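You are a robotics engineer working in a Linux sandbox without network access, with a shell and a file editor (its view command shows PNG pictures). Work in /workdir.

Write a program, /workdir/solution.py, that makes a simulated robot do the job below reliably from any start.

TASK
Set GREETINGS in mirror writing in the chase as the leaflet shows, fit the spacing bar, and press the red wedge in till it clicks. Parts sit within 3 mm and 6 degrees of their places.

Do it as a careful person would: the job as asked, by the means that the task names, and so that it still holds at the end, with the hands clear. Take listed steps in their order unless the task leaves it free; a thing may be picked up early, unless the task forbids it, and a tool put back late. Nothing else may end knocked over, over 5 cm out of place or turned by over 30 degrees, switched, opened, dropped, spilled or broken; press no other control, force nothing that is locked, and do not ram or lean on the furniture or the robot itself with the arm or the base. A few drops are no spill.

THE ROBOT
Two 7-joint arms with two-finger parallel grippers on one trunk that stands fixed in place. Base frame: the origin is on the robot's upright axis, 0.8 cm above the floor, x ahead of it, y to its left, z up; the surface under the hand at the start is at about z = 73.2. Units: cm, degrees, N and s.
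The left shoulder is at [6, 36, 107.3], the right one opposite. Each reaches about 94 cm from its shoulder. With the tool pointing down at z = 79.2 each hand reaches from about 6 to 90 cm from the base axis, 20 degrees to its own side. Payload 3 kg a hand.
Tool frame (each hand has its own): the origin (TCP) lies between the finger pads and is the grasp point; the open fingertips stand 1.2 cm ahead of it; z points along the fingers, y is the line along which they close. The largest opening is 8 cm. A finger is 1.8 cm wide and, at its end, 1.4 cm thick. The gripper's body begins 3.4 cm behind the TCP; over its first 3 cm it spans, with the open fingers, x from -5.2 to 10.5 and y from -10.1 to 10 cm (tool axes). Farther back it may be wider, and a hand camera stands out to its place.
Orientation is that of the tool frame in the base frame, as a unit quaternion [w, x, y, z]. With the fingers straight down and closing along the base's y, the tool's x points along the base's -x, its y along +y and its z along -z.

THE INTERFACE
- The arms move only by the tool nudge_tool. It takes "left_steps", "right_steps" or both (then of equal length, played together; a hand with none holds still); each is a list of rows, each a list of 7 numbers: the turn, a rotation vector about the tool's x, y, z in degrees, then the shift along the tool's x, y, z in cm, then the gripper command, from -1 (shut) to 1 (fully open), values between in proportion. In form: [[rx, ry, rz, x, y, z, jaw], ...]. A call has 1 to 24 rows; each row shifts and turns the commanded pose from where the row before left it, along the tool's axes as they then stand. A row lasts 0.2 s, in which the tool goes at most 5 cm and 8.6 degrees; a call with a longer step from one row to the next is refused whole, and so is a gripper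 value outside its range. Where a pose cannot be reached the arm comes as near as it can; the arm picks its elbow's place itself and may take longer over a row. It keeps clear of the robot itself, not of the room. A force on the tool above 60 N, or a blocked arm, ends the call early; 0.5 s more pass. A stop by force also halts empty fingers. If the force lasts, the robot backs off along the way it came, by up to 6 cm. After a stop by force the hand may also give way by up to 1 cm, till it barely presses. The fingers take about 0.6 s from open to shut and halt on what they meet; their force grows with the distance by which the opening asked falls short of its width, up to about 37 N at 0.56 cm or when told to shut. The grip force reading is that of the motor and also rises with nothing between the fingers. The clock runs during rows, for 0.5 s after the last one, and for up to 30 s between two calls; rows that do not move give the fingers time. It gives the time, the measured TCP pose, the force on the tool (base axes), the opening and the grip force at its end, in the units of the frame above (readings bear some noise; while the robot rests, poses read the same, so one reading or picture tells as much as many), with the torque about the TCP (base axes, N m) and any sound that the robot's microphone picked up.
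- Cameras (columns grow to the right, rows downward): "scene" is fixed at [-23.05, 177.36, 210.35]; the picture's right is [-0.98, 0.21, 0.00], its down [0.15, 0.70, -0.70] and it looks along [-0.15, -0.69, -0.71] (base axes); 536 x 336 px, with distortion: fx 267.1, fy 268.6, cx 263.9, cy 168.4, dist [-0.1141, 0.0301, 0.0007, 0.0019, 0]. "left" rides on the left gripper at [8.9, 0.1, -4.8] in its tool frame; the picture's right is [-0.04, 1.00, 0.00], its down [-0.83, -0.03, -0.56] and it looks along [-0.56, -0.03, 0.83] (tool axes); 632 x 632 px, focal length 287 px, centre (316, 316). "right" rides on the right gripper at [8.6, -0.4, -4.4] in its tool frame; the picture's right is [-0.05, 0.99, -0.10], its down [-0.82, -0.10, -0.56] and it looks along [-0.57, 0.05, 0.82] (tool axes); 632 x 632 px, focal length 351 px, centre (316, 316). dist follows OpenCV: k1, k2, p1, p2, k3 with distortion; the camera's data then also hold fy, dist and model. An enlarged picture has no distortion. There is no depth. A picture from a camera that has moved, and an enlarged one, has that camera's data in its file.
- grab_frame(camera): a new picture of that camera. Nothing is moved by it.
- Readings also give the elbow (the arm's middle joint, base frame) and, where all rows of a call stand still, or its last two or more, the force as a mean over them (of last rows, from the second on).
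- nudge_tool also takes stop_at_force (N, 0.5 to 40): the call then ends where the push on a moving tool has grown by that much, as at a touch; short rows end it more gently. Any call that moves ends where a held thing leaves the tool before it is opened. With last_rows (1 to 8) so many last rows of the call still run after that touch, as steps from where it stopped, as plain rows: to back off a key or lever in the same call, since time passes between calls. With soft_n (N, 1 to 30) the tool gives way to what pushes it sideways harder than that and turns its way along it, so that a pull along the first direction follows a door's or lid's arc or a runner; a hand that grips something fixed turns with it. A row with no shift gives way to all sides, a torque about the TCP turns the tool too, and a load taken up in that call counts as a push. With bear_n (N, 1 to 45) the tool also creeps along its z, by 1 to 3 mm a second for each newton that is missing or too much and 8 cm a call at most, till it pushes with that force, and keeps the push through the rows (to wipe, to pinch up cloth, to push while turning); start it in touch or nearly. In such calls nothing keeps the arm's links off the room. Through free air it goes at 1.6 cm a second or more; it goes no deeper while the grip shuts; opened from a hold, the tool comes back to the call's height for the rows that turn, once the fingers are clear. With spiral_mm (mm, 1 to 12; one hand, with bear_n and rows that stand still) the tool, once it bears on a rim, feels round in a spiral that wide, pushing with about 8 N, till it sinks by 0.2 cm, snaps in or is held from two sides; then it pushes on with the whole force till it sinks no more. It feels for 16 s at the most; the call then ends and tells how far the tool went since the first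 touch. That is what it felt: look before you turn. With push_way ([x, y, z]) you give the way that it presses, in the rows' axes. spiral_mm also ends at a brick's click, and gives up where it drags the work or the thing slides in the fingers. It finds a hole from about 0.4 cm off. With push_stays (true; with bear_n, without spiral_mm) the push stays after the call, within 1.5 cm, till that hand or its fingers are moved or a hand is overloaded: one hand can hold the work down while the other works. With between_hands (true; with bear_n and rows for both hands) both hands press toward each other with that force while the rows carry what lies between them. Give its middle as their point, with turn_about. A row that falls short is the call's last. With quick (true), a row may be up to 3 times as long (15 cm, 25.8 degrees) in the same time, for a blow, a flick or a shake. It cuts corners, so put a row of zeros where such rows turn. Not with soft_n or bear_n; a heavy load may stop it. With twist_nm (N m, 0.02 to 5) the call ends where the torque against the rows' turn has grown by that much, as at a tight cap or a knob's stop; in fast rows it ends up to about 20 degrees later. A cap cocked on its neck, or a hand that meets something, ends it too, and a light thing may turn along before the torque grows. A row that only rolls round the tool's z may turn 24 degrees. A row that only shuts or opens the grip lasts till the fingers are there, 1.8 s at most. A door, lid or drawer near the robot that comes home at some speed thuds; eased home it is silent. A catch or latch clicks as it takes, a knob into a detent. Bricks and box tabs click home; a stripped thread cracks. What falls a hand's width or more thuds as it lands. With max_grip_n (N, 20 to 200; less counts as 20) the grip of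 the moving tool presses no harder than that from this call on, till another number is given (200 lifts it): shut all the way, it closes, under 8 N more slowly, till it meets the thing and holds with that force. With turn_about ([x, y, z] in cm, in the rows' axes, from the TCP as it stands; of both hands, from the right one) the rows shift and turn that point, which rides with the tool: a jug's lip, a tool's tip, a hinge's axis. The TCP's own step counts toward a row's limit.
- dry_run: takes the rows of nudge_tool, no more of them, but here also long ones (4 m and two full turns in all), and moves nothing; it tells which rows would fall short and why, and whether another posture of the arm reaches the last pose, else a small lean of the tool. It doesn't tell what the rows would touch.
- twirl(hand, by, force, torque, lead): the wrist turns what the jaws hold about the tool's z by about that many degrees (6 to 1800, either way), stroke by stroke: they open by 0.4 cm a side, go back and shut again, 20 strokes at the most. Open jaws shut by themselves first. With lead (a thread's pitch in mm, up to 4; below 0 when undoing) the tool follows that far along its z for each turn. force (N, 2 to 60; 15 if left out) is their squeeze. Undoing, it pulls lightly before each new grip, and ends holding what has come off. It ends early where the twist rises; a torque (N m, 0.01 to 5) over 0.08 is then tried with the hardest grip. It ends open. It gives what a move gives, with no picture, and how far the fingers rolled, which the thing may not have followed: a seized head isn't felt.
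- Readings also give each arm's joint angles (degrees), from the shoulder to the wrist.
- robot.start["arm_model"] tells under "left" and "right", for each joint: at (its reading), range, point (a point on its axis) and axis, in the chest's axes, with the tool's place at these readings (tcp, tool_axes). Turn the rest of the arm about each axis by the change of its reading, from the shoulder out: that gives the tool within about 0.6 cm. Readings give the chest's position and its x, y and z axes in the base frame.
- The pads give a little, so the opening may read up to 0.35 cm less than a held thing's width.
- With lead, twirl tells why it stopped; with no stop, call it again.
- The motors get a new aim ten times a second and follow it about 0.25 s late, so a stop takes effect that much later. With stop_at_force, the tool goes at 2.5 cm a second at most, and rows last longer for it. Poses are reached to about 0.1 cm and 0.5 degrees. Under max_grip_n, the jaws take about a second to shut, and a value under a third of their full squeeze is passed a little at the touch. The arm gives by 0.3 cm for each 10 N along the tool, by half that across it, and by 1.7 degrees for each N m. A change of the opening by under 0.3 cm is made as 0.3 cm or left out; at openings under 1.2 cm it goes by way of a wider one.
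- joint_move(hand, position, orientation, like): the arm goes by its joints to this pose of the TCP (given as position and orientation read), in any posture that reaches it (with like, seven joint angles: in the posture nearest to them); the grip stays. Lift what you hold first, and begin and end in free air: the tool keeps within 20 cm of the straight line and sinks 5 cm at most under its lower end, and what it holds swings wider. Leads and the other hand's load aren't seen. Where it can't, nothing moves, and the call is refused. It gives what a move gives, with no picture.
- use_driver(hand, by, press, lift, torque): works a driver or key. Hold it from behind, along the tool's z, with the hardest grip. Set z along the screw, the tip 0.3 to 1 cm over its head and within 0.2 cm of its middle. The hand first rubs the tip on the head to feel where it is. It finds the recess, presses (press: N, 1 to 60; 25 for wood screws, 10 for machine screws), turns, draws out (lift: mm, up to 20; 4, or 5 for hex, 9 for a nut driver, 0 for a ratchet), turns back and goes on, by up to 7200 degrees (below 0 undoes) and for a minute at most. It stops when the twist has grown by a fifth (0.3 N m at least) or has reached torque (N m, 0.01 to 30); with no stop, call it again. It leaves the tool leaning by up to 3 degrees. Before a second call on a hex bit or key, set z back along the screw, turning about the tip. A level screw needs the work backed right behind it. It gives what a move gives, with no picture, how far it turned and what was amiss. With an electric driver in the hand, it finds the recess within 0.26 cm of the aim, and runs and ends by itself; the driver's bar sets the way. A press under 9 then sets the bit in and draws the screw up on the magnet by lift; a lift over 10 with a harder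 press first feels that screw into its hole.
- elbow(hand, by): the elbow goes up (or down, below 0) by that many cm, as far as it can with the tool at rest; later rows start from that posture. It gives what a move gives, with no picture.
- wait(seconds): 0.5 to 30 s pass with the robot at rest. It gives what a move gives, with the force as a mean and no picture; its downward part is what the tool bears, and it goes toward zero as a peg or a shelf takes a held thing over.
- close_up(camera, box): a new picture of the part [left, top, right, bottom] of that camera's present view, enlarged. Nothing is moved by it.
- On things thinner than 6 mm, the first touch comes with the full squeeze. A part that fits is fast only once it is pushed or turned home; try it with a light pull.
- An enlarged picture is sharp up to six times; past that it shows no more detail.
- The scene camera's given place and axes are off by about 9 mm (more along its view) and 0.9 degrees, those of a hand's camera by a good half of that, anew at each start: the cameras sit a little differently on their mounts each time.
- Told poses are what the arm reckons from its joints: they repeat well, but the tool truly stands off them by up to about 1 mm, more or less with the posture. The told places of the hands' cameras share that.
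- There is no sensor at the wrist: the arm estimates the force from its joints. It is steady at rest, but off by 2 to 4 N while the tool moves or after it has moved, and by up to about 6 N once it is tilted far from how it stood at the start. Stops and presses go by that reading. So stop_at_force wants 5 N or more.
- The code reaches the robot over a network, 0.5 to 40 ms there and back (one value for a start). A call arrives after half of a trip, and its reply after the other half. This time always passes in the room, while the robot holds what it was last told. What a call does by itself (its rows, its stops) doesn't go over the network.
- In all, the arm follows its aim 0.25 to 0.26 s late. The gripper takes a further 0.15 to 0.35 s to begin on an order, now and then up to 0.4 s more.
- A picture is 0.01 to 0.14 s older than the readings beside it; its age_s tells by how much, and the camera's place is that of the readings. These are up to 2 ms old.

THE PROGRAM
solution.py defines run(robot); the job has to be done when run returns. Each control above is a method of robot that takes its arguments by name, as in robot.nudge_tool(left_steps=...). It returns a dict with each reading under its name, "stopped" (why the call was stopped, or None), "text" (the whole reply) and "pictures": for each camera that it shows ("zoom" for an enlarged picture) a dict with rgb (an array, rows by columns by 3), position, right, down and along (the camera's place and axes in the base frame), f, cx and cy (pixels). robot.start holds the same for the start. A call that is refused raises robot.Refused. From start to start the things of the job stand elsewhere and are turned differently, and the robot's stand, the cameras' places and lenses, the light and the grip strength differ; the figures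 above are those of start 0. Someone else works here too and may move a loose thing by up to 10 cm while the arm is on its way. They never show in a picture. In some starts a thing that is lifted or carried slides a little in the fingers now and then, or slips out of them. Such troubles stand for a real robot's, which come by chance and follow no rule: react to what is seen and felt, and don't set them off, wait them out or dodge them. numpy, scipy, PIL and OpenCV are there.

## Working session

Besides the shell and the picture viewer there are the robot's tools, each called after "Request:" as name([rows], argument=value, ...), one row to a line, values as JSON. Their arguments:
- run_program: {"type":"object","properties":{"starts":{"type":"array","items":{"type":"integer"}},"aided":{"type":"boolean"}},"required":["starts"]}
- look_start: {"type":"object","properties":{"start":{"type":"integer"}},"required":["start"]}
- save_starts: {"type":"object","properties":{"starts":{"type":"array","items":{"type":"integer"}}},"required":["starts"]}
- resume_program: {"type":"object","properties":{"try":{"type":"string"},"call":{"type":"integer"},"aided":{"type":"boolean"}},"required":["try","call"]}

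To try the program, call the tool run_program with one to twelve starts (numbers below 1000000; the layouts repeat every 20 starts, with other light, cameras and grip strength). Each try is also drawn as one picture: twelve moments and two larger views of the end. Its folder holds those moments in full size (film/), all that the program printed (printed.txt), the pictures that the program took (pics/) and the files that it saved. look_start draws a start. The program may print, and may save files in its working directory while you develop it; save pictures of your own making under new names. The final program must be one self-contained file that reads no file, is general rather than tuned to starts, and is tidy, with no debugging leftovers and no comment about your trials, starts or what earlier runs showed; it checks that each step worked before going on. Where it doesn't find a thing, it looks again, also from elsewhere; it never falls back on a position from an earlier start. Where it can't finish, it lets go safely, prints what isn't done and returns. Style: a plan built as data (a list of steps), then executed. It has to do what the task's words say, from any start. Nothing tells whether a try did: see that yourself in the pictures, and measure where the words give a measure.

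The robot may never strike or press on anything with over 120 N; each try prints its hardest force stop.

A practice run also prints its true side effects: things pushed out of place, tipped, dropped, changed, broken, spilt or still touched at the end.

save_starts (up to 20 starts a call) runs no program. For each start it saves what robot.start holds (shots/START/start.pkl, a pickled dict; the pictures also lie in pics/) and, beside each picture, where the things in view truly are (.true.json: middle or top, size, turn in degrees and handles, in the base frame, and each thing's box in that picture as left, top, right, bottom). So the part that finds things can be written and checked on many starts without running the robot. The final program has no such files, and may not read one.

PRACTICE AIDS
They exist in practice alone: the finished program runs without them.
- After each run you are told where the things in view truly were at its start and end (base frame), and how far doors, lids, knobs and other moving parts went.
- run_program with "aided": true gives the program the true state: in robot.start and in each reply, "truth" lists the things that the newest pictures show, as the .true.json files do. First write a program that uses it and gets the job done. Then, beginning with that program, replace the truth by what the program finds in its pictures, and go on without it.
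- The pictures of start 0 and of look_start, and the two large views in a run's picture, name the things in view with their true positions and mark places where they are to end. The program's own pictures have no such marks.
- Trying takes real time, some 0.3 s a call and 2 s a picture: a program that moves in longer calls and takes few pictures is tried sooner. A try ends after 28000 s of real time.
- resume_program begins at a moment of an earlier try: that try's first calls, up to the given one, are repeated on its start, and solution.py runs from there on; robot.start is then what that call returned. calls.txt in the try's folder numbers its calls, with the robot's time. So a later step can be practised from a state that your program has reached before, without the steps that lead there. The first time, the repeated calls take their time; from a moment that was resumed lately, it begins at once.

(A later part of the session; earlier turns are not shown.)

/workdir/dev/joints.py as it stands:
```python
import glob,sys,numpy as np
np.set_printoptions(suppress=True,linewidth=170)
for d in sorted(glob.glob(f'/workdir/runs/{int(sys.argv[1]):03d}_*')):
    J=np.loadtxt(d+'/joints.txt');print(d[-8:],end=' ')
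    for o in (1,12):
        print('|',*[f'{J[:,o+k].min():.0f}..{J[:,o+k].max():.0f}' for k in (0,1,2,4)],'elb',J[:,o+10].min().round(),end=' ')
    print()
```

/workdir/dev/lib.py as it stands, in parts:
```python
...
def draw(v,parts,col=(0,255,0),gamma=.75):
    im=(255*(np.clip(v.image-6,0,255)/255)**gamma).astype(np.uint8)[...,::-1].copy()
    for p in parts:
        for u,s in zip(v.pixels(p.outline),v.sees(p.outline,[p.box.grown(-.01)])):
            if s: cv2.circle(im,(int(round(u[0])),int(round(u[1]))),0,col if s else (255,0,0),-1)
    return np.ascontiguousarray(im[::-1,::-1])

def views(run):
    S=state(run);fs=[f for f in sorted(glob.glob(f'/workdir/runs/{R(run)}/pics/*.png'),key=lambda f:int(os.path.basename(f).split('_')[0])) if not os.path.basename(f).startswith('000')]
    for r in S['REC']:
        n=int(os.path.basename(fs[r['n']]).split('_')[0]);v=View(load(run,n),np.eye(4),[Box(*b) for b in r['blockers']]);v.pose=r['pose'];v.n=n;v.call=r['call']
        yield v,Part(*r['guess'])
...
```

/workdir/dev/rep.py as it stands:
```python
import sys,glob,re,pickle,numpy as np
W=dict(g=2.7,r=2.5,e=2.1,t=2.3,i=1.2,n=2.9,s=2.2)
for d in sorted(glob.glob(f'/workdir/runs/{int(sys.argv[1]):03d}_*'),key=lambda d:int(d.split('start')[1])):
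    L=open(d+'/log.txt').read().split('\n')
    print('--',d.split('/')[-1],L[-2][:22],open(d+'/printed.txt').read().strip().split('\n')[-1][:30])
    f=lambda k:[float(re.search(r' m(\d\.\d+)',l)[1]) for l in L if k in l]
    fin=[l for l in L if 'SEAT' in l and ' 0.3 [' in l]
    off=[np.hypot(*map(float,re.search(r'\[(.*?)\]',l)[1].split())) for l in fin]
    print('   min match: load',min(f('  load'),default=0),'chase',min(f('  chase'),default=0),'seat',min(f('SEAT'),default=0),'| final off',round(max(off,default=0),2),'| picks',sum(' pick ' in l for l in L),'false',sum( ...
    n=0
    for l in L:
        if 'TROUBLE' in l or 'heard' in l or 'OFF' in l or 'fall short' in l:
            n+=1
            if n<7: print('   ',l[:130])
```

Request:
run_program(starts=[82,90,91,92,93,94,95,96,97,98,99], aided=true)

```text
start 82: the program ran to its end; ended at 673 s after 447 calls; force stops 0; side effects: none; picture: runs/023_start82/film.png
truly, at the start (base frame, cm): type chase middle [66.9, -17.9, 74.5], turned -112.0 degrees; letter g block middle [64.0, 5.0, 75.1], turned 148.0 degrees; letter r block middle [81.5, 11.2, 75.1], turned 87.0 degrees; letter e block middle [76.1, 15.0, 75.1], turned -159.0 degrees; letter e block middle [71.0, 21.2, 75.1], turned -60.0 degrees; letter t block middle [70.8, 4.2, 75.1], turned -54.0 degrees; letter i block middle [78.9, -1.1, 75.1], turned -119.0 degrees; letter n block middle [79.8, 19.4, 75.1], turned 142.0 degrees; letter g block middle [69.6, 10.5, 75.1], turned -19.0 degrees; letter s block middle [75.6, 7.2, 75.1], turned 15.0 degrees; spacing bar middle [64.6, -49.0, 75.0], turned 154.0 degrees; red wedge middle [65.1, -44.7, 75.0], turned 170.0 degrees; letter o block middle [70.6, 16.0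, 75.2], turned -114.0 degrees; furniture tray middle [65.7, -47.2, 74.0], turned -116.0 degrees; type tray middle [75.6, 10.5, 74.0], turned -114.0 degrees; type leaflet middle [96.9, -26.3, 86.9], turned -102.0 degrees
truly, at the end (base frame, cm): type chase middle [66.9, -17.9, 74.5], turned -112.0 degrees; letter g block middle [62.4, -26.3, 75.5], turned -112.0 degrees; letter r block middle [63.4, -24.0, 75.5], turned -112.0 degrees; letter e block middle [64.2, -22.0, 75.5], turned -112.0 degrees; letter e block middle [65.0, -20.1, 75.5], turned -112.0 degrees; letter t block middle [65.8, -18.2, 75.5], turned -112.0 degrees; letter i block middle [66.4, -16.6, 75.5], turned -112.0 degrees; letter n block middle [67.2, -14.8, 75.5], turned -112.0 degrees; letter g block middle [68.2, -12.4, 75.5], turned -112.0 degrees; letter s block middle [69.1, -10.2, 75.5], turned -112.0 degrees; spacing bar middle [68.4, -18.5, 75.3], turned 68.0 degrees; red wedge middle [69.9, -8.3, 75.4], turned -112.0 degrees; furniture tray middle [65.7, -47.2, 74.0], turned -116.0 degrees; red t-shirt middle [56.8, -79.7, 77.5], its own corners (two of the hem, then the upper outer ends) [[56.3, -76.1, 74.1], [54.4, -78.1, 74.1], [56.7, -87.4, 74.1], [52.8, -68.5, 74.1]], the middle of its top edge [61.1, -75.4, 74.1], 20% lying open; shirt basket middle [56.4, -79.6, 75.9], turned -104.0 degrees; letter o block middle [70.6, 16.0, 75.2], turned -114.0 degrees
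While trying to set letter 6, I: the I does not sit in its place.
Done: the type is set, the bar is in and the wedge has clicked.

start 90: the program ran to its end; ended at 466 s after 326 calls; force stops 0; side effects: none; picture: runs/023_start90/film.png
truly, at the start (base frame, cm): type chase middle [66.3, -18.1, 75.6], turned -69.0 degrees; letter g block middle [67.1, 20.7, 76.3], turned -113.0 degrees; letter r block middle [66.9, 5.1, 76.3], turned -158.0 degrees; letter e block middle [71.6, 6.5, 76.3], turned 112.0 degrees; letter e block middle [60.2, 18.1, 76.3], turned -145.0 degrees; letter t block middle [69.9, 10.7, 76.3], turned -19.0 degrees; letter i block middle [79.3, 9.3, 76.3], turned 88.0 degrees; letter n block middle [72.4, 19.7, 76.3], turned 174.0 degrees; letter g block middle [63.5, 9.7, 76.3], turned 86.0 degrees; letter s block middle [67.2, 14.8, 76.3], turned -121.0 degrees; spacing bar middle [74.6, -44.1, 76.1], turned -166.0 degrees; red wedge middle [72.4, -38.9, 76.1], turned -47.0 degrees; letter l block middle [71.2, 24.3, 76.3], turned -67.0 degrees; letter o block middle [61.7, 13.8, 76.3], turned -65.0 degrees; type tray middle [68.8, 14.0, 75.1], turned -65.0 degrees; letter a block middle [75.8, 14.2, 76.4], turned 118.0 degrees
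truly, at the end (base frame, cm): type chase middle [66.3, -18.1, 75.6], turned -69.0 degrees; letter g block middle [63.4, -13.0, 76.6], turned -69.0 degrees; letter r block middle [68.0, -25.1, 76.6], turned -69.0 degrees; letter e block middle [67.2, -23.0, 76.6], turned -69.0 degrees; letter e block middle [66.5, -21.1, 76.6], turned -69.0 degrees; letter t block middle [65.7, -19.1, 76.6], turned -69.0 degrees; letter i block middle [65.1, -17.5, 76.6], turned 111.0 degrees; letter n block middle [64.4, -15.6, 76.6], turned -69.0 degrees; letter g block middle [68.9, -27.5, 76.6], turned -69.0 degrees; letter s block middle [62.5, -10.7, 76.6], turned -69.0 degrees; spacing bar middle [67.9, -17.5, 76.5], turned 111.0 degrees; red wedge middle [61.8, -8.9, 76.5], turned -70.0 degrees; furniture tray middle [75.1, -42.6, 75.1], turned -90.0 degrees; letter l block middle [71.2, 24.3, 76.3], turned -67.0 degrees; letter o block middle [61.7, 13.8, 76.3], turned -65.0 degrees
Done: the type is set, the bar is in and the wedge has clicked.

start 91: the program ran to its end; ended at 544 s after 367 calls; force stops 0; side effects: none; picture: runs/023_start91/film.png
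truly, at the start (base frame, cm): type chase middle [63.6, -5.5, 75.5], turned -75.0 degrees; letter g block middle [56.3, 22.4, 76.1], turned 153.0 degrees; letter r block middle [64.2, 27.5, 76.1], turned 99.0 degrees; letter e block middle [64.5, 17.7, 76.1], turned 36.0 degrees; letter e block middle [55.0, 35.7, 76.1], turned 162.0 degrees; letter t block middle [70.8, 31.0, 76.1], turned 105.0 degrees; letter i block middle [71.1, 20.8, 76.1], turned 100.0 degrees; letter n block middle [58.1, 17.1, 76.1], turned -9.0 degrees; letter g block middle [60.2, 38.4, 76.1], turned 72.0 degrees; letter s block middle [61.7, 32.1, 76.1], turned 130.0 degrees; spacing bar middle [71.2, -33.7, 76.0], turned -142.0 degrees; red wedge middle [64.4, -31.3, 76.0], turned 133.0 degrees; letter o block middle [55.5, 30.2, 76.1], turned -81.0 degrees; type tray middle [63.3, 28.3, 75.0], turned -81.0 degrees; furniture tray middle [70.0, -32.4, 75.0], turned -62.0 degrees; letter l block middle [69.2, 38.7, 76.2], turned -83.0 degrees
truly, at the end (base frame, cm): type chase middle [63.6, -5.5, 75.5], turned -75.0 degrees; letter g block middle [65.4, -15.3, 76.6], turned -75.0 degrees; letter r block middle [64.7, -12.8, 76.6], turned -75.0 degrees; letter e block middle [64.1, -10.6, 76.6], turned -75.0 degrees; letter e block middle [63.5, -8.5, 76.6], turned -75.0 degrees; letter t block middle [62.9, -6.4, 76.6], turned -75.0 degrees; letter i block middle [62.5, -4.7, 76.6], turned 105.0 degrees; letter n block middle [61.9, -2.7, 76.6], turned -75.0 degrees; letter g block middle [61.2, 0.0, 76.6], turned -75.0 degrees; letter s block middle [60.5, 2.3, 76.6], turned -75.0 degrees; spacing bar middle [65.3, -5.0, 76.4], turned -75.0 degrees; red wedge middle [60.0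, 4.4, 76.5], turned 105.0 degrees; letter o block middle [55.5, 30.2, 76.1], turned -81.0 degrees; type tray middle [63.3, 28.3, 75.0], turned -81.0 degrees; furniture tray middle [70.0, -32.4, 75.0], turned -62.0 degrees; red t-shirt middle [75.4, -65.9, 78.5], its own corners (two of the hem, then the upper outer ends) [[73.6, -62.7, 75.2], [72.5, -65.2, 75.2], [78.0, -73.2, 75.1], [67.6, -56.8, 75.1]], the middle of its top edge [77.8, -60.4, 75.1], 20% lying open
While trying to set letter 3, E: the E does not sit in its place.
Done: the type is set, the bar is in and the wedge has clicked.

start 92: the program ran to its end; ended at 463 s after 333 calls; force stops 0; side effects: none; picture: runs/023_start92/film.png
truly, at the start (base frame, cm): type chase middle [56.1, -14.7, 74.1], turned -136.0 degrees; letter g block middle [57.3, 27.2, 74.7], turned -69.0 degrees; letter r block middle [54.1, 8.3, 74.7], turned -99.0 degrees; letter e block middle [59.6, 22.9, 74.7], turned -39.0 degrees; letter e block middle [61.2, 17.4, 74.7], turned -3.0 degrees; letter t block middle [60.4, 10.8, 74.7], turned 111.0 degrees; letter i block middle [68.1, 12.1, 74.7], turned 130.0 degrees; letter n block middle [67.8, 23.4, 74.7], turned -141.0 degrees; letter g block middle [53.9, 12.5, 74.7], turned -84.0 degrees; letter s block middle [50.9, 27.3, 74.7], turned 10.0 degrees; spacing bar middle [59.9, -40.0, 74.6], turned -179.0 degrees; red wedge middle [57.9, -36.2, 74.6], turned 131.0 degrees; letter o block middle [52.8, 20.0, 74.9], turned -75.0 degrees; type tray middle [60.6, 18.9, 73.7], turned -75.0 degrees; letter l block middle [65.3, 29.6, 74.7], turned -77.0 degrees; letter a block middle [68.4, 17.9, 74.8], turned 108.0 degrees
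truly, at the end (base frame, cm): type chase middle [56.1, -14.7, 74.1], turned -136.0 degrees; letter g block middle [59.4, -10.2, 75.1], turned -136.0 degrees; letter r block middle [50.6, -18.8, 75.1], turned -136.0 degrees; letter e block middle [52.1, -17.3, 75.1], turned -136.0 degrees; letter e block middle [53.5, -16.0, 75.1], turned -136.0 degrees; letter t block middle [55.0, -14.5, 75.1], turned -136.0 degrees; letter i block middle [56.1, -13.4, 75.1], turned 44.0 degrees; letter n block middle [57.5, -12.1, 75.1], turned -136.0 degrees; letter g block middle [48.8, -20.5, 75.1], turned -136.0 degrees; letter s block middle [61.0, -8.6, 75.1], turned -136.0 degrees; spacing bar middle [57.2, -15.8, 75.0], turned -136.0 degrees; red wedge middle [62.5, -7.3, 75.0], turned -136.0 degrees; furniture tray middle [60.5, -37.8, 73.7], turned -77.0 degrees; letter o block middle [52.8, 20.0, 74.9], turned -75.0 degrees; letter l block middle [65.3, 29.6, 74.7], turned -77.0 degrees; type tray middle [60.6, 18.9, 73.7], turned -75.0 degrees
While trying to fit the spacing bar: the bar does not sit in its place.
Done: the type is set, the bar is in and the wedge has clicked.

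start 93: the program ran to its end; ended at 631 s after 424 calls; force stops 0; side effects: none; picture: runs/023_start93/film.png
truly, at the start (base frame, cm): type chase middle [71.6, -19.2, 74.5], turned -80.0 degrees; letter g block middle [74.6, 21.0, 75.2], turned -78.0 degrees; letter r block middle [58.8, 15.7, 75.2], turned -73.0 degrees; letter e block middle [66.5, 13.7, 75.2], turned -135.0 degrees; letter e block middle [64.1, 19.3, 75.2], turned -170.0 degrees; letter t block middle [59.6, 25.8, 75.2], turned 79.0 degrees; letter i block middle [73.4, 10.0, 75.2], turned 5.0 degrees; letter n block middle [58.7, 7.4, 75.2], turned 175.0 degrees; letter g block middle [64.8, 24.8, 75.2], turned -32.0 degrees; letter s block middle [67.9, 7.6, 75.2], turned -109.0 degrees; spacing bar middle [70.6, -43.7, 75.0], turned -2.0 degrees; red wedge middle [67.0, -39.9, 75.0], turned 88.0 degrees; letter o block middle [59.2, 19.8, 75.2], turned -84.0 degrees; type tray middle [66.8, 17.7, 74.1], turned -84.0 degrees; letter l block middle [73.1, 27.1, 75.2], turned -86.0 degrees; letter a block middle [74.3, 15.6, 75.3], turned 99.0 degrees
truly, at the end (base frame, cm): type chase middle [71.6, -19.2, 74.5], turned -80.0 degrees; letter g block middle [72.4, -28.7, 75.5], turned -80.0 degrees; letter r block middle [71.9, -26.3, 75.5], turned -80.0 degrees; letter e block middle [71.5, -24.1, 75.5], turned -80.0 degrees; letter e block middle [71.2, -22.1, 75.5], turned -80.0 degrees; letter t block middle [70.8, -20.1, 75.5], turned -80.0 degrees; letter i block middle [70.5, -18.4, 75.5], turned -80.0 degrees; letter n block middle [70.2, -16.5, 75.5], turned -80.0 degrees; letter g block middle [69.7, -13.9, 75.5], turned -80.0 degrees; letter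 s block middle [69.3, -11.6, 75.5], turned -80.0 degrees; spacing bar middle [73.2, -19.0, 75.4], turned 100.0 degrees; red wedge middle [68.9, -9.5, 75.4], turned 100.0 degrees; furniture tray middle [70.0, -42.7, 74.0], turned -100.0 degrees; letter l block middle [73.1, 27.1, 75.2], turned -86.0 degrees; type tray middle [66.8, 17.7, 74.1], turned -84.0 degrees
While trying to set letter 5, T: the T does not sit in its place.
Done: the type is set, the bar is in and the wedge has clicked.

start 94: the program ran to its end; ended at 464 s after 329 calls; force stops 0; side effects: none; picture: runs/023_start94/film.png
truly, at the start (base frame, cm): type chase middle [66.3, -5.9, 74.2], turned -90.0 degrees; letter g block middle [73.1, 33.1, 74.9], turned 81.0 degrees; letter r block middle [74.0, 20.1, 74.9], turned -161.0 degrees; letter e block middle [71.8, 26.4, 74.9], turned 45.0 degrees; letter e block middle [67.4, 13.9, 74.9], turned -16.0 degrees; letter t block middle [65.5, 29.9, 74.9], turned -177.0 degrees; letter i block middle [81.6, 13.4, 74.9], turned -75.0 degrees; letter n block middle [81.6, 26.8, 74.9], turned 47.0 degrees; letter g block middle [67.0, 19.7, 74.9], turned -57.0 degrees; letter s block middle [72.6, 13.8, 74.9], turned -94.0 degrees; spacing bar middle [70.2, -35.2, 74.7], turned 176.0 degrees; red wedge middle [68.7, -29.9, 74.8], turned 165.0 degrees; furniture tray middle [70.1, -33.1, 73.7], turned -94.0 degrees; type leaflet middle [97.4, -8.3, 86.6], turned -92.0 degrees; letter o block middle [65.6, 25.3, 74.9], turned -87.0 degrees; type tray middle [73.1, 22.8, 73.8], turned -87.0 degrees
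truly, at the end (base frame, cm): type chase middle [66.3, -5.8, 74.2], turned -90.0 degrees; letter g block middle [65.4, -0.1, 75.3], turned -90.0 degrees; letter r block middle [65.5, -13.0, 75.3], turned -90.0 degrees; letter e block middle [65.4, -8.7, 75.3], turned -90.0 degrees; letter e block middle [65.4, -10.7, 75.3], turned -90.0 degrees; letter t block middle [65.4, -6.6, 75.3], turned -90.0 degrees; letter i block middle [65.4, -4.8, 75.3], turned -90.0 degrees; letter n block middle [65.4, -2.9, 75.3], turned -90.0 degrees; letter g block middle [65.5, -15.5, 75.3], turned -90.0 degrees; letter s block middle [65.4, 2.4, 75.3], turned -90.0 degrees; spacing bar middle [68.0, -5.9, 75.1], turned 90.0 degrees; red wedge middle [65.4, 4.4, 75.2], turned 91.0 degrees; letter o block middle [65.6, 25.3, 74.9], turned -87.0 degrees; furniture tray middle [70.1, -33.1, 73.7], turned -94.0 degrees; red t-shirt middle [70.1, -69.4, 77.2], its own corners (two of the hem, then the upper outer ends) [[68.8, -66.0, 73.9], [67.3, -68.3, 73.9], [71.6, -76.9, 73.8], [63.7, -59.2, 73.8]], the middle of its top edge [73.3, -64.3, 73.9], 20% lying open; shirt basket middle [69.6, -69.3, 75.8], turned -92.0 degrees
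Done: the type is set, the bar is in and the wedge has clicked.

start 95: the program ran to its end; ended at 744 s after 488 calls; force stops 0; side effects: none; picture: runs/023_start95/film.png
truly, at the start (base frame, cm): type chase middle [80.2, -28.1, 75.4], turned -85.0 degrees; letter g block middle [85.3, 12.5, 76.0], turned -122.0 degrees; letter r block middle [69.2, -0.6, 76.0], turned -85.0 degrees; letter e block middle [71.9, 18.4, 76.0], turned 80.0 degrees; letter e block middle [74.7, 8.0, 76.0], turned -129.0 degrees; letter t block middle [75.0, 0.3, 76.0], turned -13.0 degrees; letter i block middle [83.6, -1.1, 76.0], turned 163.0 degrees; letter n block middle [68.8, 7.8, 76.0], turned 177.0 degrees; letter g block middle [76.5, 18.3, 76.0], turned 155.0 degrees; letter s block middle [78.3, 13.5, 76.0], turned 153.0 degrees; spacing bar middle [73.7, -53.3, 75.9], turned -166.0 degrees; red wedge middle [73.3, -48.4, 75.9], turned 8.0 degrees; letter o block middle [70.0, 12.7, 76.0], turned -94.0 degrees; letter l block middle [84.5, 17.6, 76.1], turned -96.0 degrees; type tray middle [76.9, 9.4, 74.9], turned -94.0 degrees; letter a block middle [83.8, 6.1, 76.0], turned 89.0 degrees
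truly, at the end (base frame, cm): type chase middle [80.2, -28.1, 75.4], turned -85.0 degrees; letter g block middle [78.8, -22.8, 76.4], turned -85.0 degrees; letter r block middle [79.9, -34.9, 76.4], turned -85.0 degrees; letter e block middle [79.6, -30.9, 76.4], turned -85.0 degrees; letter e block middle [79.7, -32.8, 76.4], turned -85.0 degrees; letter t block middle [79.4, -28.8, 76.4], turned -85.0 degrees; letter i block middle [79.2, -27.2, 76.4], turned 95.0 degrees; letter n block middle [79.0, -25.3, 76.4], turned -85.0 degrees; letter g block middle [80.2, -37.3, 76.4], turned -85.0 degrees; letter s block middle [78.6, -20.5, 76.4], turned -85.0 degrees; spacing bar middle [81.7, -27.9, 76.2], turned -85.0 degrees; red wedge middle [78.4, -18.5, 76.3], turned 95.0 degrees; furniture tray middle [74.9, -51.9, 74.9], turned -90.0 degrees
While trying to set letter 2, R: the R slipped out of the fingers.
Done: the type is set, the bar is in and the wedge has clicked.

start 96: the program ran to its end; ended at 630 s after 414 calls; force stops 0; side effects: none; picture: runs/023_start96/film.png
truly, at the start (base frame, cm): type chase middle [67.9, -20.6, 74.4], turned -83.0 degrees; letter g block middle [56.1, 0.4, 75.0], turned 58.0 degrees; letter r block middle [63.2, 10.0, 75.0], turned 167.0 degrees; letter e block middle [62.7, 1.0, 75.0], turned -74.0 degrees; letter e block middle [57.9, 6.0, 75.0], turned -174.0 degrees; letter t block middle [63.8, 5.0, 75.0], turned 111.0 degrees; letter i block middle [69.5, -0.8, 75.0], turned 0.0 degrees; letter n block middle [70.5, 11.2, 75.0], turned -20.0 degrees; letter g block middle [64.9, 15.4, 75.0], turned 148.0 degrees; letter s block middle [55.8, 15.1, 75.0], turned -143.0 degrees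; spacing bar middle [71.1, -47.9, 74.9], turned -162.0 degrees; red wedge middle [64.4, -45.6, 74.9], turned -69.0 degrees; letter o block middle [57.1, 10.5, 75.1], turned -91.0 degrees; letter l block middle [70.6, 15.8, 75.0], turned -93.0 degrees; type tray middle [63.8, 7.7, 73.9], turned -91.0 degrees; letter a block middle [70.5, 4.9, 75.0], turned 92.0 degrees
truly, at the end (base frame, cm): type chase middle [67.9, -20.6, 74.4], turned -83.0 degrees; letter g block middle [68.2, -30.3, 75.4], turned -83.0 degrees; letter r block middle [67.9, -27.8, 75.4], turned -83.0 degrees; letter e block middle [67.6, -25.6, 75.4], turned -83.0 degrees; letter e block middle [67.4, -23.5, 75.4], turned -83.0 degrees; letter t block middle [67.1, -21.4, 75.4], turned -83.0 degrees; letter i block middle [66.9, -19.7, 75.4], turned -83.0 degrees; letter n block middle [66.7, -17.8, 75.4], turned -83.0 degrees; letter g block middle [66.4, -15.1, 75.4], turned -83.0 degrees; letter s block middle [66.1, -12.7, 75.4], turned -83.0 degrees; spacing bar middle [69.6, -20.4, 75.2], turned -83.0 degrees; red wedge middle [65.8, -10.7, 75.3], turned -84.0 degrees; furniture tray middle [68.9, -45.7, 73.9], turned -70.0 degrees; letter o block middle [57.1, 10.5, 75.1], turned -91.0 degrees; letter l block middle [70.6, 15.8, 75.0], turned -93.0 degrees
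Done: the type is set, the bar is in and the wedge has clicked.

start 97: the program ran to its end; ended at 494 s after 349 calls; force stops 0; side effects: none; picture: runs/023_start97/film.png
truly, at the start (base frame, cm): type chase middle [63.3, -10.2, 74.8], turned -96.0 degrees; letter g block middle [72.6, 25.9, 75.4], turned 12.0 degrees; letter r block middle [58.4, 17.9, 75.4], turned -151.0 degrees; letter e block middle [66.7, 28.2, 75.4], turned 59.0 degrees; letter e block middle [63.6, 32.1, 75.4], turned -92.0 degrees; letter t block middle [65.0, 18.7, 75.4], turned -93.0 degrees; letter i block middle [71.2, 13.9, 75.4], turned -116.0 degrees; letter n block middle [61.0, 22.7, 75.4], turned 49.0 degrees; letter g block middle [69.0, 33.6, 75.4], turned 127.0 degrees; letter s block middle [66.1, 23.1, 75.4], turned -117.0 degrees; spacing bar middle [62.9, -37.8, 75.2], turned 172.0 degrees; red wedge middle [63.1, -32.7, 75.3], turned -125.0 degrees; letter o block middle [60.6, 28.9, 75.5], turned -102.0 degrees; type tray middle [66.8, 24.8, 74.3], turned -102.0 degrees; letter l block middle [75.2, 31.3, 75.5], turned -104.0 degrees; type leaflet middle [90.1, -7.8, 87.2], turned -91.0 degrees
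truly, at the end (base frame, cm): type chase middle [63.3, -10.2, 74.8], turned -96.0 degrees; letter g block middle [61.4, -19.3, 75.8], turned -96.0 degrees; letter r block middle [61.7, -16.9, 75.8], turned -96.0 degrees; letter e block middle [62.1, -12.8, 75.8], turned -96.0 degrees; letter e block middle [61.9, -14.8, 75.8], turned -96.0 degrees; letter t block middle [62.4, -10.8, 75.8], turned -96.0 degrees; letter i block middle [62.6, -9.2, 75.8], turned -96.0 degrees; letter n block middle [62.8, -7.3, 75.8], turned -96.0 degrees; letter g block middle [63.0, -4.7, 75.8], turned -96.0 degrees; letter s block middle [63.3, -2.3, 75.8], turned -96.0 degrees; spacing bar middle [64.9, -10.3, 75.6], turned 84.0 degrees; red wedge middle [63.5, -0.4, 75.7], turned -96.0 degrees; furniture tray middle [64.1, -35.8, 74.3], turned -94.0 degrees; type tray middle [66.8, 24.9, 74.3], turned -102.0 degrees; red t-shirt middle [63.7, -69.2, 77.8], its own corners (two of the hem, then the upper outer ends) [[62.4, -65.9, 74.5], [60.9, -68.2, 74.5], [65.4, -76.8, 74.4], [57.2, -59.2, 74.4]], the middle of its top edge [66.9, -64.1, 74.5], 20% lying open; shirt basket middle [63.3, -69.2, 76.4], turned -91.0 degrees
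Done: the type is set, the bar is in and the wedge has clicked.

start 98: the program ran to its end; ended at 473 s after 335 calls; force stops 0; side effects: none; picture: runs/023_start98/film.png
truly, at the start (base frame, cm): type chase middle [65.7, -22.7, 75.6], turned -87.0 degrees; letter g block middle [75.0, 13.6, 76.2], turned -8.0 degrees; letter r block middle [69.5, 15.8, 76.2], turned -37.0 degrees; letter e block middle [62.3, 10.1, 76.2], turned -22.0 degrees; letter e block middle [64.5, 20.2, 76.2], turned -147.0 degrees; letter t block middle [70.6, 7.4, 76.2], turned -160.0 degrees; letter i block middle [75.7, 0.2, 76.2], turned -73.0 degrees; letter n block middle [69.1, 21.9, 76.2], turned 23.0 degrees; letter g block middle [62.3, 4.3, 76.2], turned -30.0 degrees; letter s block middle [68.3, 3.3, 76.2], turned 81.0 degrees; spacing bar middle [66.9, -49.2, 76.1], turned -160.0 degrees; red wedge middle [65.5, -45.5, 76.1], turned 98.0 degrees; letter o block middle [63.5, 15.5, 76.2], turned -95.0 degrees; furniture tray middle [67.5, -47.6, 75.1], turned -75.0 degrees; letter l block middle [77.5, 20.5, 76.3], turned -97.0 degrees; type tray middle [70.0, 11.9, 75.1], turned -95.0 degrees
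truly, at the end (base frame, cm): type chase middle [65.7, -22.7, 75.6], turned -87.0 degrees; letter g block middle [64.5, -17.2, 76.6], turned -87.0 degrees; letter r block middle [65.2, -29.8, 76.6], turned -87.0 degrees; letter e block middle [65.1, -27.6, 76.6], turned -87.0 degrees; letter e block middle [65.0, -25.6, 76.6], turned -87.0 degrees; letter t block middle [64.9, -23.5, 76.6], turned -87.0 degrees; letter i block middle [64.8, -21.8, 76.6], turned -87.0 degrees; letter n block middle [64.7, -19.8, 76.6], turned -87.0 degrees; letter g block middle [65.4, -32.2, 76.6], turned -87.0 degrees; letter s block middle [64.4, -14.7, 76.6], turned -87.0 degrees; spacing bar middle [67.4, -22.6, 76.4], turned -87.0 degrees; red wedge middle [64.3, -12.8, 76.5], turned 93.0 degrees; furniture tray middle [67.5, -47.6, 75.1], turned -75.0 degrees
Done: the type is set, the bar is in and the wedge has clicked.

start 99: the program ran to its end; ended at 627 s after 418 calls; force stops 0; side effects: none; picture: runs/023_start99/film.png
truly, at the start (base frame, cm): type chase middle [63.1, -19.3, 75.3], turned -65.0 degrees; letter g block middle [77.4, 18.2, 76.0], turned -34.0 degrees; letter r block middle [72.3, 21.0, 76.0], turned -87.0 degrees; letter e block middle [74.1, 5.6, 76.0], turned 21.0 degrees; letter e block middle [70.7, 11.7, 76.0], turned -155.0 degrees; letter t block middle [66.4, 22.3, 76.0], turned -115.0 degrees; letter i block middle [80.5, 6.9, 76.0], turned -119.0 degrees; letter n block middle [64.6, 4.9, 76.0], turned 120.0 degrees; letter g block middle [66.1, 9.7, 76.0], turned -105.0 degrees; letter s block middle [71.1, 16.3, 76.0], turned 94.0 degrees; spacing bar middle [59.7, -46.4, 75.8], turned 156.0 degrees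; red wedge middle [60.9, -39.9, 75.9], turned -8.0 degrees; letter o block middle [65.5, 16.6, 76.0], turned -88.0 degrees; furniture tray middle [60.8, -43.9, 74.8], turned -114.0 degrees; type tray middle [72.7, 14.0, 74.8], turned -88.0 degrees; type leaflet middle [91.1, -25.2, 87.7], turned -104.0 degrees
truly, at the end (base frame, cm): type chase middle [63.1, -19.3, 75.3], turned -65.0 degrees; letter g block middle [59.8, -14.4, 76.4], turned -65.0 degrees; letter r block middle [65.3, -26.3, 76.4], turned -65.0 degrees; letter e block middle [64.3, -24.2, 76.4], turned -65.0 degrees; letter e block middle [63.5, -22.3, 76.4], turned -65.0 degrees; letter t block middle [62.6, -20.3, 76.4], turned -65.0 degrees; letter i block middle [61.8, -18.7, 76.4], turned 115.0 degrees; letter n block middle [61.0, -16.9, 76.4], turned -65.0 degrees; letter g block middle [66.3, -28.6, 76.4], turned -65.0 degrees; letter s block middle [58.8, -12.2, 76.4], turned -66.0 degrees; spacing bar middle [64.6, -18.6, 76.2], turned 115.0 degrees; red wedge middle [58.0, -10.2, 76.3], turned -66.0 degrees; furniture tray middle [60.8, -43.9, 74.8], turned -114.0 degrees; red t-shirt middle [51.8, -79.3, 78.3], its own corners (two of the hem, then the upper outer ends) [[51.3, -75.8, 75.0], [49.4, -77.7, 75.0], [51.8, -87.1, 75.0], [47.7, -68.1, 74.9]], the middle of its top edge [56.0, -75.0, 75.0], 20% lying open; shirt basket middle [51.4, -79.2, 77.0], turned -104.0 degrees
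While trying to set letter 3, E: the E does not sit in its place.
Done: the type is set, the bar is in and the wedge has clicked.
```

```bash
cd /workdir && python3 dev/rep.py 23; python3 dev/joints.py 23
```

```text
-- 023_start82 673s #447 cpu 110.2941 Done: the type is set, the bar
   min match: load 0.87 chase 0.81 seat 0.78 | final off 0.08 | picks 18 false 0
    348s #232  SEAT I 0.45 [-0.05  0.09] -7.7 m0.81 v0.53 c-0.04 OFF
    348s #232 TROUBLE the I does not sit in its place
    356s #238  SEAT T 0.45 [-0.17  0.26] -9.7 m0.87 v1.00 c0.48 OFF
    660s #441   text: heard: snap [-0.2, -0.1, -0.6] [-1.7, -1.8, 7.2]
-- 023_start90 466s #326 cpu 57.38510 Done: the type is set, the bar
   min match: load 0.87 chase 0.89 seat 0.8 | final off 0.1 | picks 12 false 0
    452s #320   text: heard: snap [1.3, -0.4, 1.9] [-4.4, -4.8, 11.6]
-- 023_start91 544s #367 cpu 103.8995 Done: the type is set, the bar
   min match: load 0.88 chase 0.91 seat 0.72 | final off 0.09 | picks 13 false 0
    189s #115  SEAT E 0.45 [ 0.41 -0.28] -0.2 m0.72 v0.79 c0.01 OFF
    189s #115 TROUBLE the E does not sit in its place
    530s #361   text: heard: snap [0.3, -1.1, -1.2] [-1.1, -1.9, 7.7]
-- 023_start92 463s #333 cpu 69.26685 Done: the type is set, the bar
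   min match: load 0.88 chase 0.93 seat 0.75 | final off 0.09 | picks 11 false 0
    410s #291  SEAT bar 0.45 [0.46 0.01] 0.3 m0.83 v0.88 c0.59 OFF
    410s #291 TROUBLE the bar does not sit in its place
    450s #325   text: heard: snap [1.6, 0.8, -1.2] [-2.5, -1.8, 8.4]
-- 023_start93 631s #424 cpu 105.6269 Done: the type is set, the bar
   min match: load 0.86 chase 0.93 seat 0.64 | final off 0.13 | picks 17 false 1
    333s #217  SEAT T 0.45 [-0.2   0.09] 0.2 m0.64 v0.55 c-0.14 OFF
    333s #217 TROUBLE the T does not sit in its place
    618s #418   text: heard: snap [2.6, 0.4, 1.3] [-5.5, 0.1, 15.4]
-- 023_start94 464s #329 cpu 63.27380 Done: the type is set, the bar
   min match: load 0.86 chase 0.88 seat 0.73 | final off 0.1 | picks 13 false 1
    451s #323   text: heard: snap [-0.4, -0.3, 0.5] [-13.6, -8.2, 35.8]
-- 023_start95 744s #488 cpu 114.4710 Done: the type is set, the bar
   min match: load 0.88 chase 0.91 seat 0.81 | final off 0.1 | picks 20 false 0
    174s #99 TROUBLE the R slipped out of the fingers
    730s #482   text: heard: snap [0.3, 0.0, 1.6] [-11.1, -3.0, 27.1]
-- 023_start96 630s #414 cpu 96.17306 Done: the type is set, the bar
   min match: load 0.88 chase 0.88 seat 0.81 | final off 0.09 | picks 21 false 8
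    617s #408   text: heard: snap [1.0, 0.4, 0.8] [-8.6, -0.2, 28.6]
-- 023_start97 494s #349 cpu 62.91422 Done: the type is set, the bar
   min match: load 0.86 chase 0.94 seat 0.78 | final off 0.06 | picks 13 false 0
    482s #343   text: heard: snap [-0.8, 0.8, -0.4] [-4.7, -1.0, 21.3]
-- 023_start98 473s #335 cpu 64.89752 Done: the type is set, the bar
   min match: load 0.84 chase 0.86 seat 0.72 | final off 0.24 | picks 13 false 1
    460s #329   text: heard: snap [0.7, 0.6, -1.0] [-7.8, -3.3, 26.9]
-- 023_start99 627s #418 cpu 102.5667 Done: the type is set, the bar
   min match: load 0.88 chase 0.91 seat 0.54 | final off 0.11 | picks 16 false 1
    217s #135  SEAT E 0.45 [-0.11  0.11] 1.4 m0.54 v0.79 c0.03 OFF
    217s #135 TROUBLE the E does not sit in its place
    614s #412   text: heard: snap [3.6, -0.4, 0.0] [-5.2, -2.6, 17.2]
_start82 | -5..53 -22..79 -31..15 -30..30 elb 106.0 | -154..30 -84..57 -6..147 -52..72 elb 105.0 
_start90 | -5..41 -23..74 -24..20 -32..15 elb 108.0 | -24..53 -24..72 -38..27 -37..34 elb 109.0 
_start91 | -59..24 -30..66 -15..49 -48..29 elb 113.0 | -137..42 -59..65 -12..146 -65..56 elb 113.0 
_start92 | -10..57 -20..55 -14..22 -35..16 elb 119.0 | -18..42 -22..71 -23..24 -37..26 elb 111.0 
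_start93 | -3..40 -21..74 -26..11 -31..16 elb 108.0 | -56..32 -27..72 -2..49 -55..25 elb 109.0 
_start94 | -24..47 -22..72 -17..30 -34..19 elb 110.0 | -9..38 -23..59 -35..17 -37..11 elb 116.0 
_start95 | -5..65 -31..78 -50..21 -48..23 elb 106.0 | -148..21 -81..67 -5..142 -57..81 elb 108.0 
_start96 | -7..41 -20..79 -15..23 -33..14 elb 106.0 | -149..31 -80..71 -6..145 -58..58 elb 107.0 
_start97 | -8..46 -23..64 -34..20 -33..38 elb 114.0 | -18..36 -22..61 -28..20 -34..13 elb 116.0 
_start98 | -17..34 -21..78 -14..24 -32..14 elb 107.0 | -33..41 -21..74 -9..29 -38..10 elb 108.0 
_start99 | -4..58 -29..80 -46..8 -30..36 elb 106.0 | -35..119 -24..70 -129..30 -36..34 elb 111.0 
```

```bash
cd /workdir && awk '$2>="#205" && length($2)==4 && $2<="#290"' runs/023_start82/log.txt | grep -v "chase m" | cut -c1-150; echo; grep -B1 -A2 "pick.*False" runs/023_start96/log.txt | cut -c1-150 | head -24;  cat > /tmp/t.py <<'E'
exec(open('dev/lib.py').read())
ims=[]
for run,calls in (('23_start82',(232,238)),('23_start91',(115,)),('23_start92',(291,)),('23_start93',(217,)),('23_start99',(135,))):
  for v,g in views(run):
    if v.call in calls: ims.append(cv2.resize(draw(v,[g]),(500,500),interpolation=cv2.INTER_AREA))
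cv2.imwrite('out/a.png',np.vstack([np.hstack(ims[:3]),np.hstack(ims[3:])]))
E
python3 /tmp/t.py
```

```text
324s #211  SEAT T 0.45 [-0.02  0.02] -0.3 m0.90 v0.67 c0.52 
324s #211 == set letter 6, I
328s #214   scan 7 AI I truth err [ 0.02 -0.02  0.11] 179.5 tilt 0
335s #219  pick I right final q-0 tilt-6 lie0>0 cost 3.4 True [78.92 -1.12 76.34] w 3.15
338s #222   load m0.93 [ 0.22 -0.01  0.3 ] 0.5 truth err [0.   0.02 0.04] 0.5 tilt 0
348s #232  SEAT I 0.45 [-0.05  0.09] -7.7 m0.81 v0.53 c-0.04 OFF
348s #232 TROUBLE the I does not sit in its place
356s #238  SEAT G 0.45 [ 0.   -0.01] -0.3 m0.87 v1.00 c0.37 
356s #238  SEAT R 0.45 [ 0.03 -0.  ] 0.0 m0.85 v1.00 c0.41 
356s #238  SEAT E 0.45 [ 0.04 -0.01] -0.1 m0.93 v1.00 c0.42 
356s #238  SEAT E 0.45 [ 0.06 -0.  ] -0.1 m0.92 v1.00 c0.44 
356s #238  SEAT T 0.45 [-0.17  0.26] -9.7 m0.87 v1.00 c0.48 OFF
356s #238 == set letter 5, T
356s #238   LOOKFOR T True [ 65.83 -18.07  76.65]
358s #240   scan 13 TI T truth err [ 0.11  0.08 -0.32] -0.4 tilt 0
372s #247   FALLEN T 4 [ 66.18 -18.03   1.81] lie 0 moved 0.3 truth err [ 0.08  0.07 -0.03] -0.3 tilt 0
407s #251   scan 7 T T truth err [ 0.13  0.07 -0.03] 0.0 tilt 0
414s #256  pick T right via [60. -6.] q180 tilt-0 lie0>0 cost 3.2 True [ 66.22 -18.04  76.6 ] w 3.15
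416s #258   load m0.90 [ 0.11 -0.03  0.25] 0.4 truth err [0.03 0.02 0.  ] -0.3 tilt 0
421s #261   STOPPED stopped in row 6 (right hand): the force on the tool changed by as muc [0.6, 0.8, 1.2] [-0.6, -2.2, 1.4]
424s #263   LOOKFOR I False [ 66.81 -16.2   76.31]
428s #265   scan 13 IT I truth err [ 0.06  0.05 -0.32] 179.7 tilt 0
436s #268   scan 7 I I truth err [ 0.09 -0.01  0.05] 179.9 tilt 0
442s #272  pick I right via [ 56. -12.] q90 tilt-0 lie0>0 cost 3.0 True [ 66.79 -16.31  76.68] w 1.07
444s #274   load m0.94 [-0.08 -0.05 -0.05] 0.5 truth err [ 0.11  0.01 -0.  ] 179.7 tilt 0
449s #277   STOPPED stopped in row 5 (right hand): the force on the tool changed by as muc [1.3, 1.4, -0.5] [-0.8, -0.7, 0.6]
457s #282   scan 7 TI T truth err [ 0.07 -0.08  0.08] -0.5 tilt 0
464s #288  pick T right final q180 tilt-0 lie0>0 cost 0.0 True [60.07 -5.98 75.91] w 3.15

100s #48   scan 7 E E truth err [-0.11  0.24  0.02] 0.8 tilt 0
100s #48  pick G right final q-0 tilt-0 lie0>0 cost 0.8 False [56.14  0.41 76.1 ] w 5.3
100s #48   LOOKFOR G False [56.14  0.41 76.1 ]
108s #51   scan 13 EGOETRI G truth err [ 0.01  0.02 -0.07] -0.0 tilt 0
118s #56   scan 7 E E truth err [-0.11  0.26  0.01] 0.8 tilt 0
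118s #56  pick G right final q-0 tilt-0 lie0>0 cost 0.8 False [56.11  0.42 76.07] w 5.3
118s #56   LOOKFOR G False [56.11  0.42 76.07]
126s #59   scan 13 EGOETRI G truth err [ 0.02  0.01 -0.09] -0.1 tilt 0
136s #64   scan 7 E E truth err [-0.09  0.25 -0.01] 0.7 tilt 0
136s #64  pick G right final q-0 tilt-0 lie0>0 cost 0.8 False [56.12  0.41 76.05] w 5.3
136s #64   LOOKFOR G False [56.12  0.41 76.05]
143s #67   scan 13 EGOETRI G truth err [ 0.02  0.03 -0.07] 0.0 tilt 0
153s #72   scan 7 E E truth err [-0.11  0.24  0.03] 0.8 tilt 0
153s #72  pick G right final q-0 tilt-0 lie0>0 cost 0.8 False [56.12  0.43 76.07] w 5.3
153s #72   LOOKFOR G False [56.12  0.43 76.07]
160s #75   scan 13 EEGOTRI G truth err [ 0.01  0.   -0.07] -0.0 tilt 0
170s #80   scan 7 E E truth err [-0.11  0.28 -0.01] 0.7 tilt 0
170s #80  pick G right final q-0 tilt-0 lie0>0 cost 0.8 False [56.11  0.4  76.08] w 5.3
170s #80   LOOKFOR G False [56.11  0.4  76.08]
178s #83   scan 13 EGEOTRI G truth err [ 0.03  0.   -0.06] -0.0 tilt 0
188s #88   scan 7 E E truth err [-0.11  0.23  0.03] 0.7 tilt 0
188s #88  pick G right final q-0 tilt-0 lie0>0 cost 0.8 False [56.13  0.4  76.08] w 5.3
188s #88   LOOKFOR G False [56.13  0.4  76.08]
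195s #91   scan 13 EGEOTRI G truth err [ 0.02  0.   -0.06] -0.0 tilt 0
```

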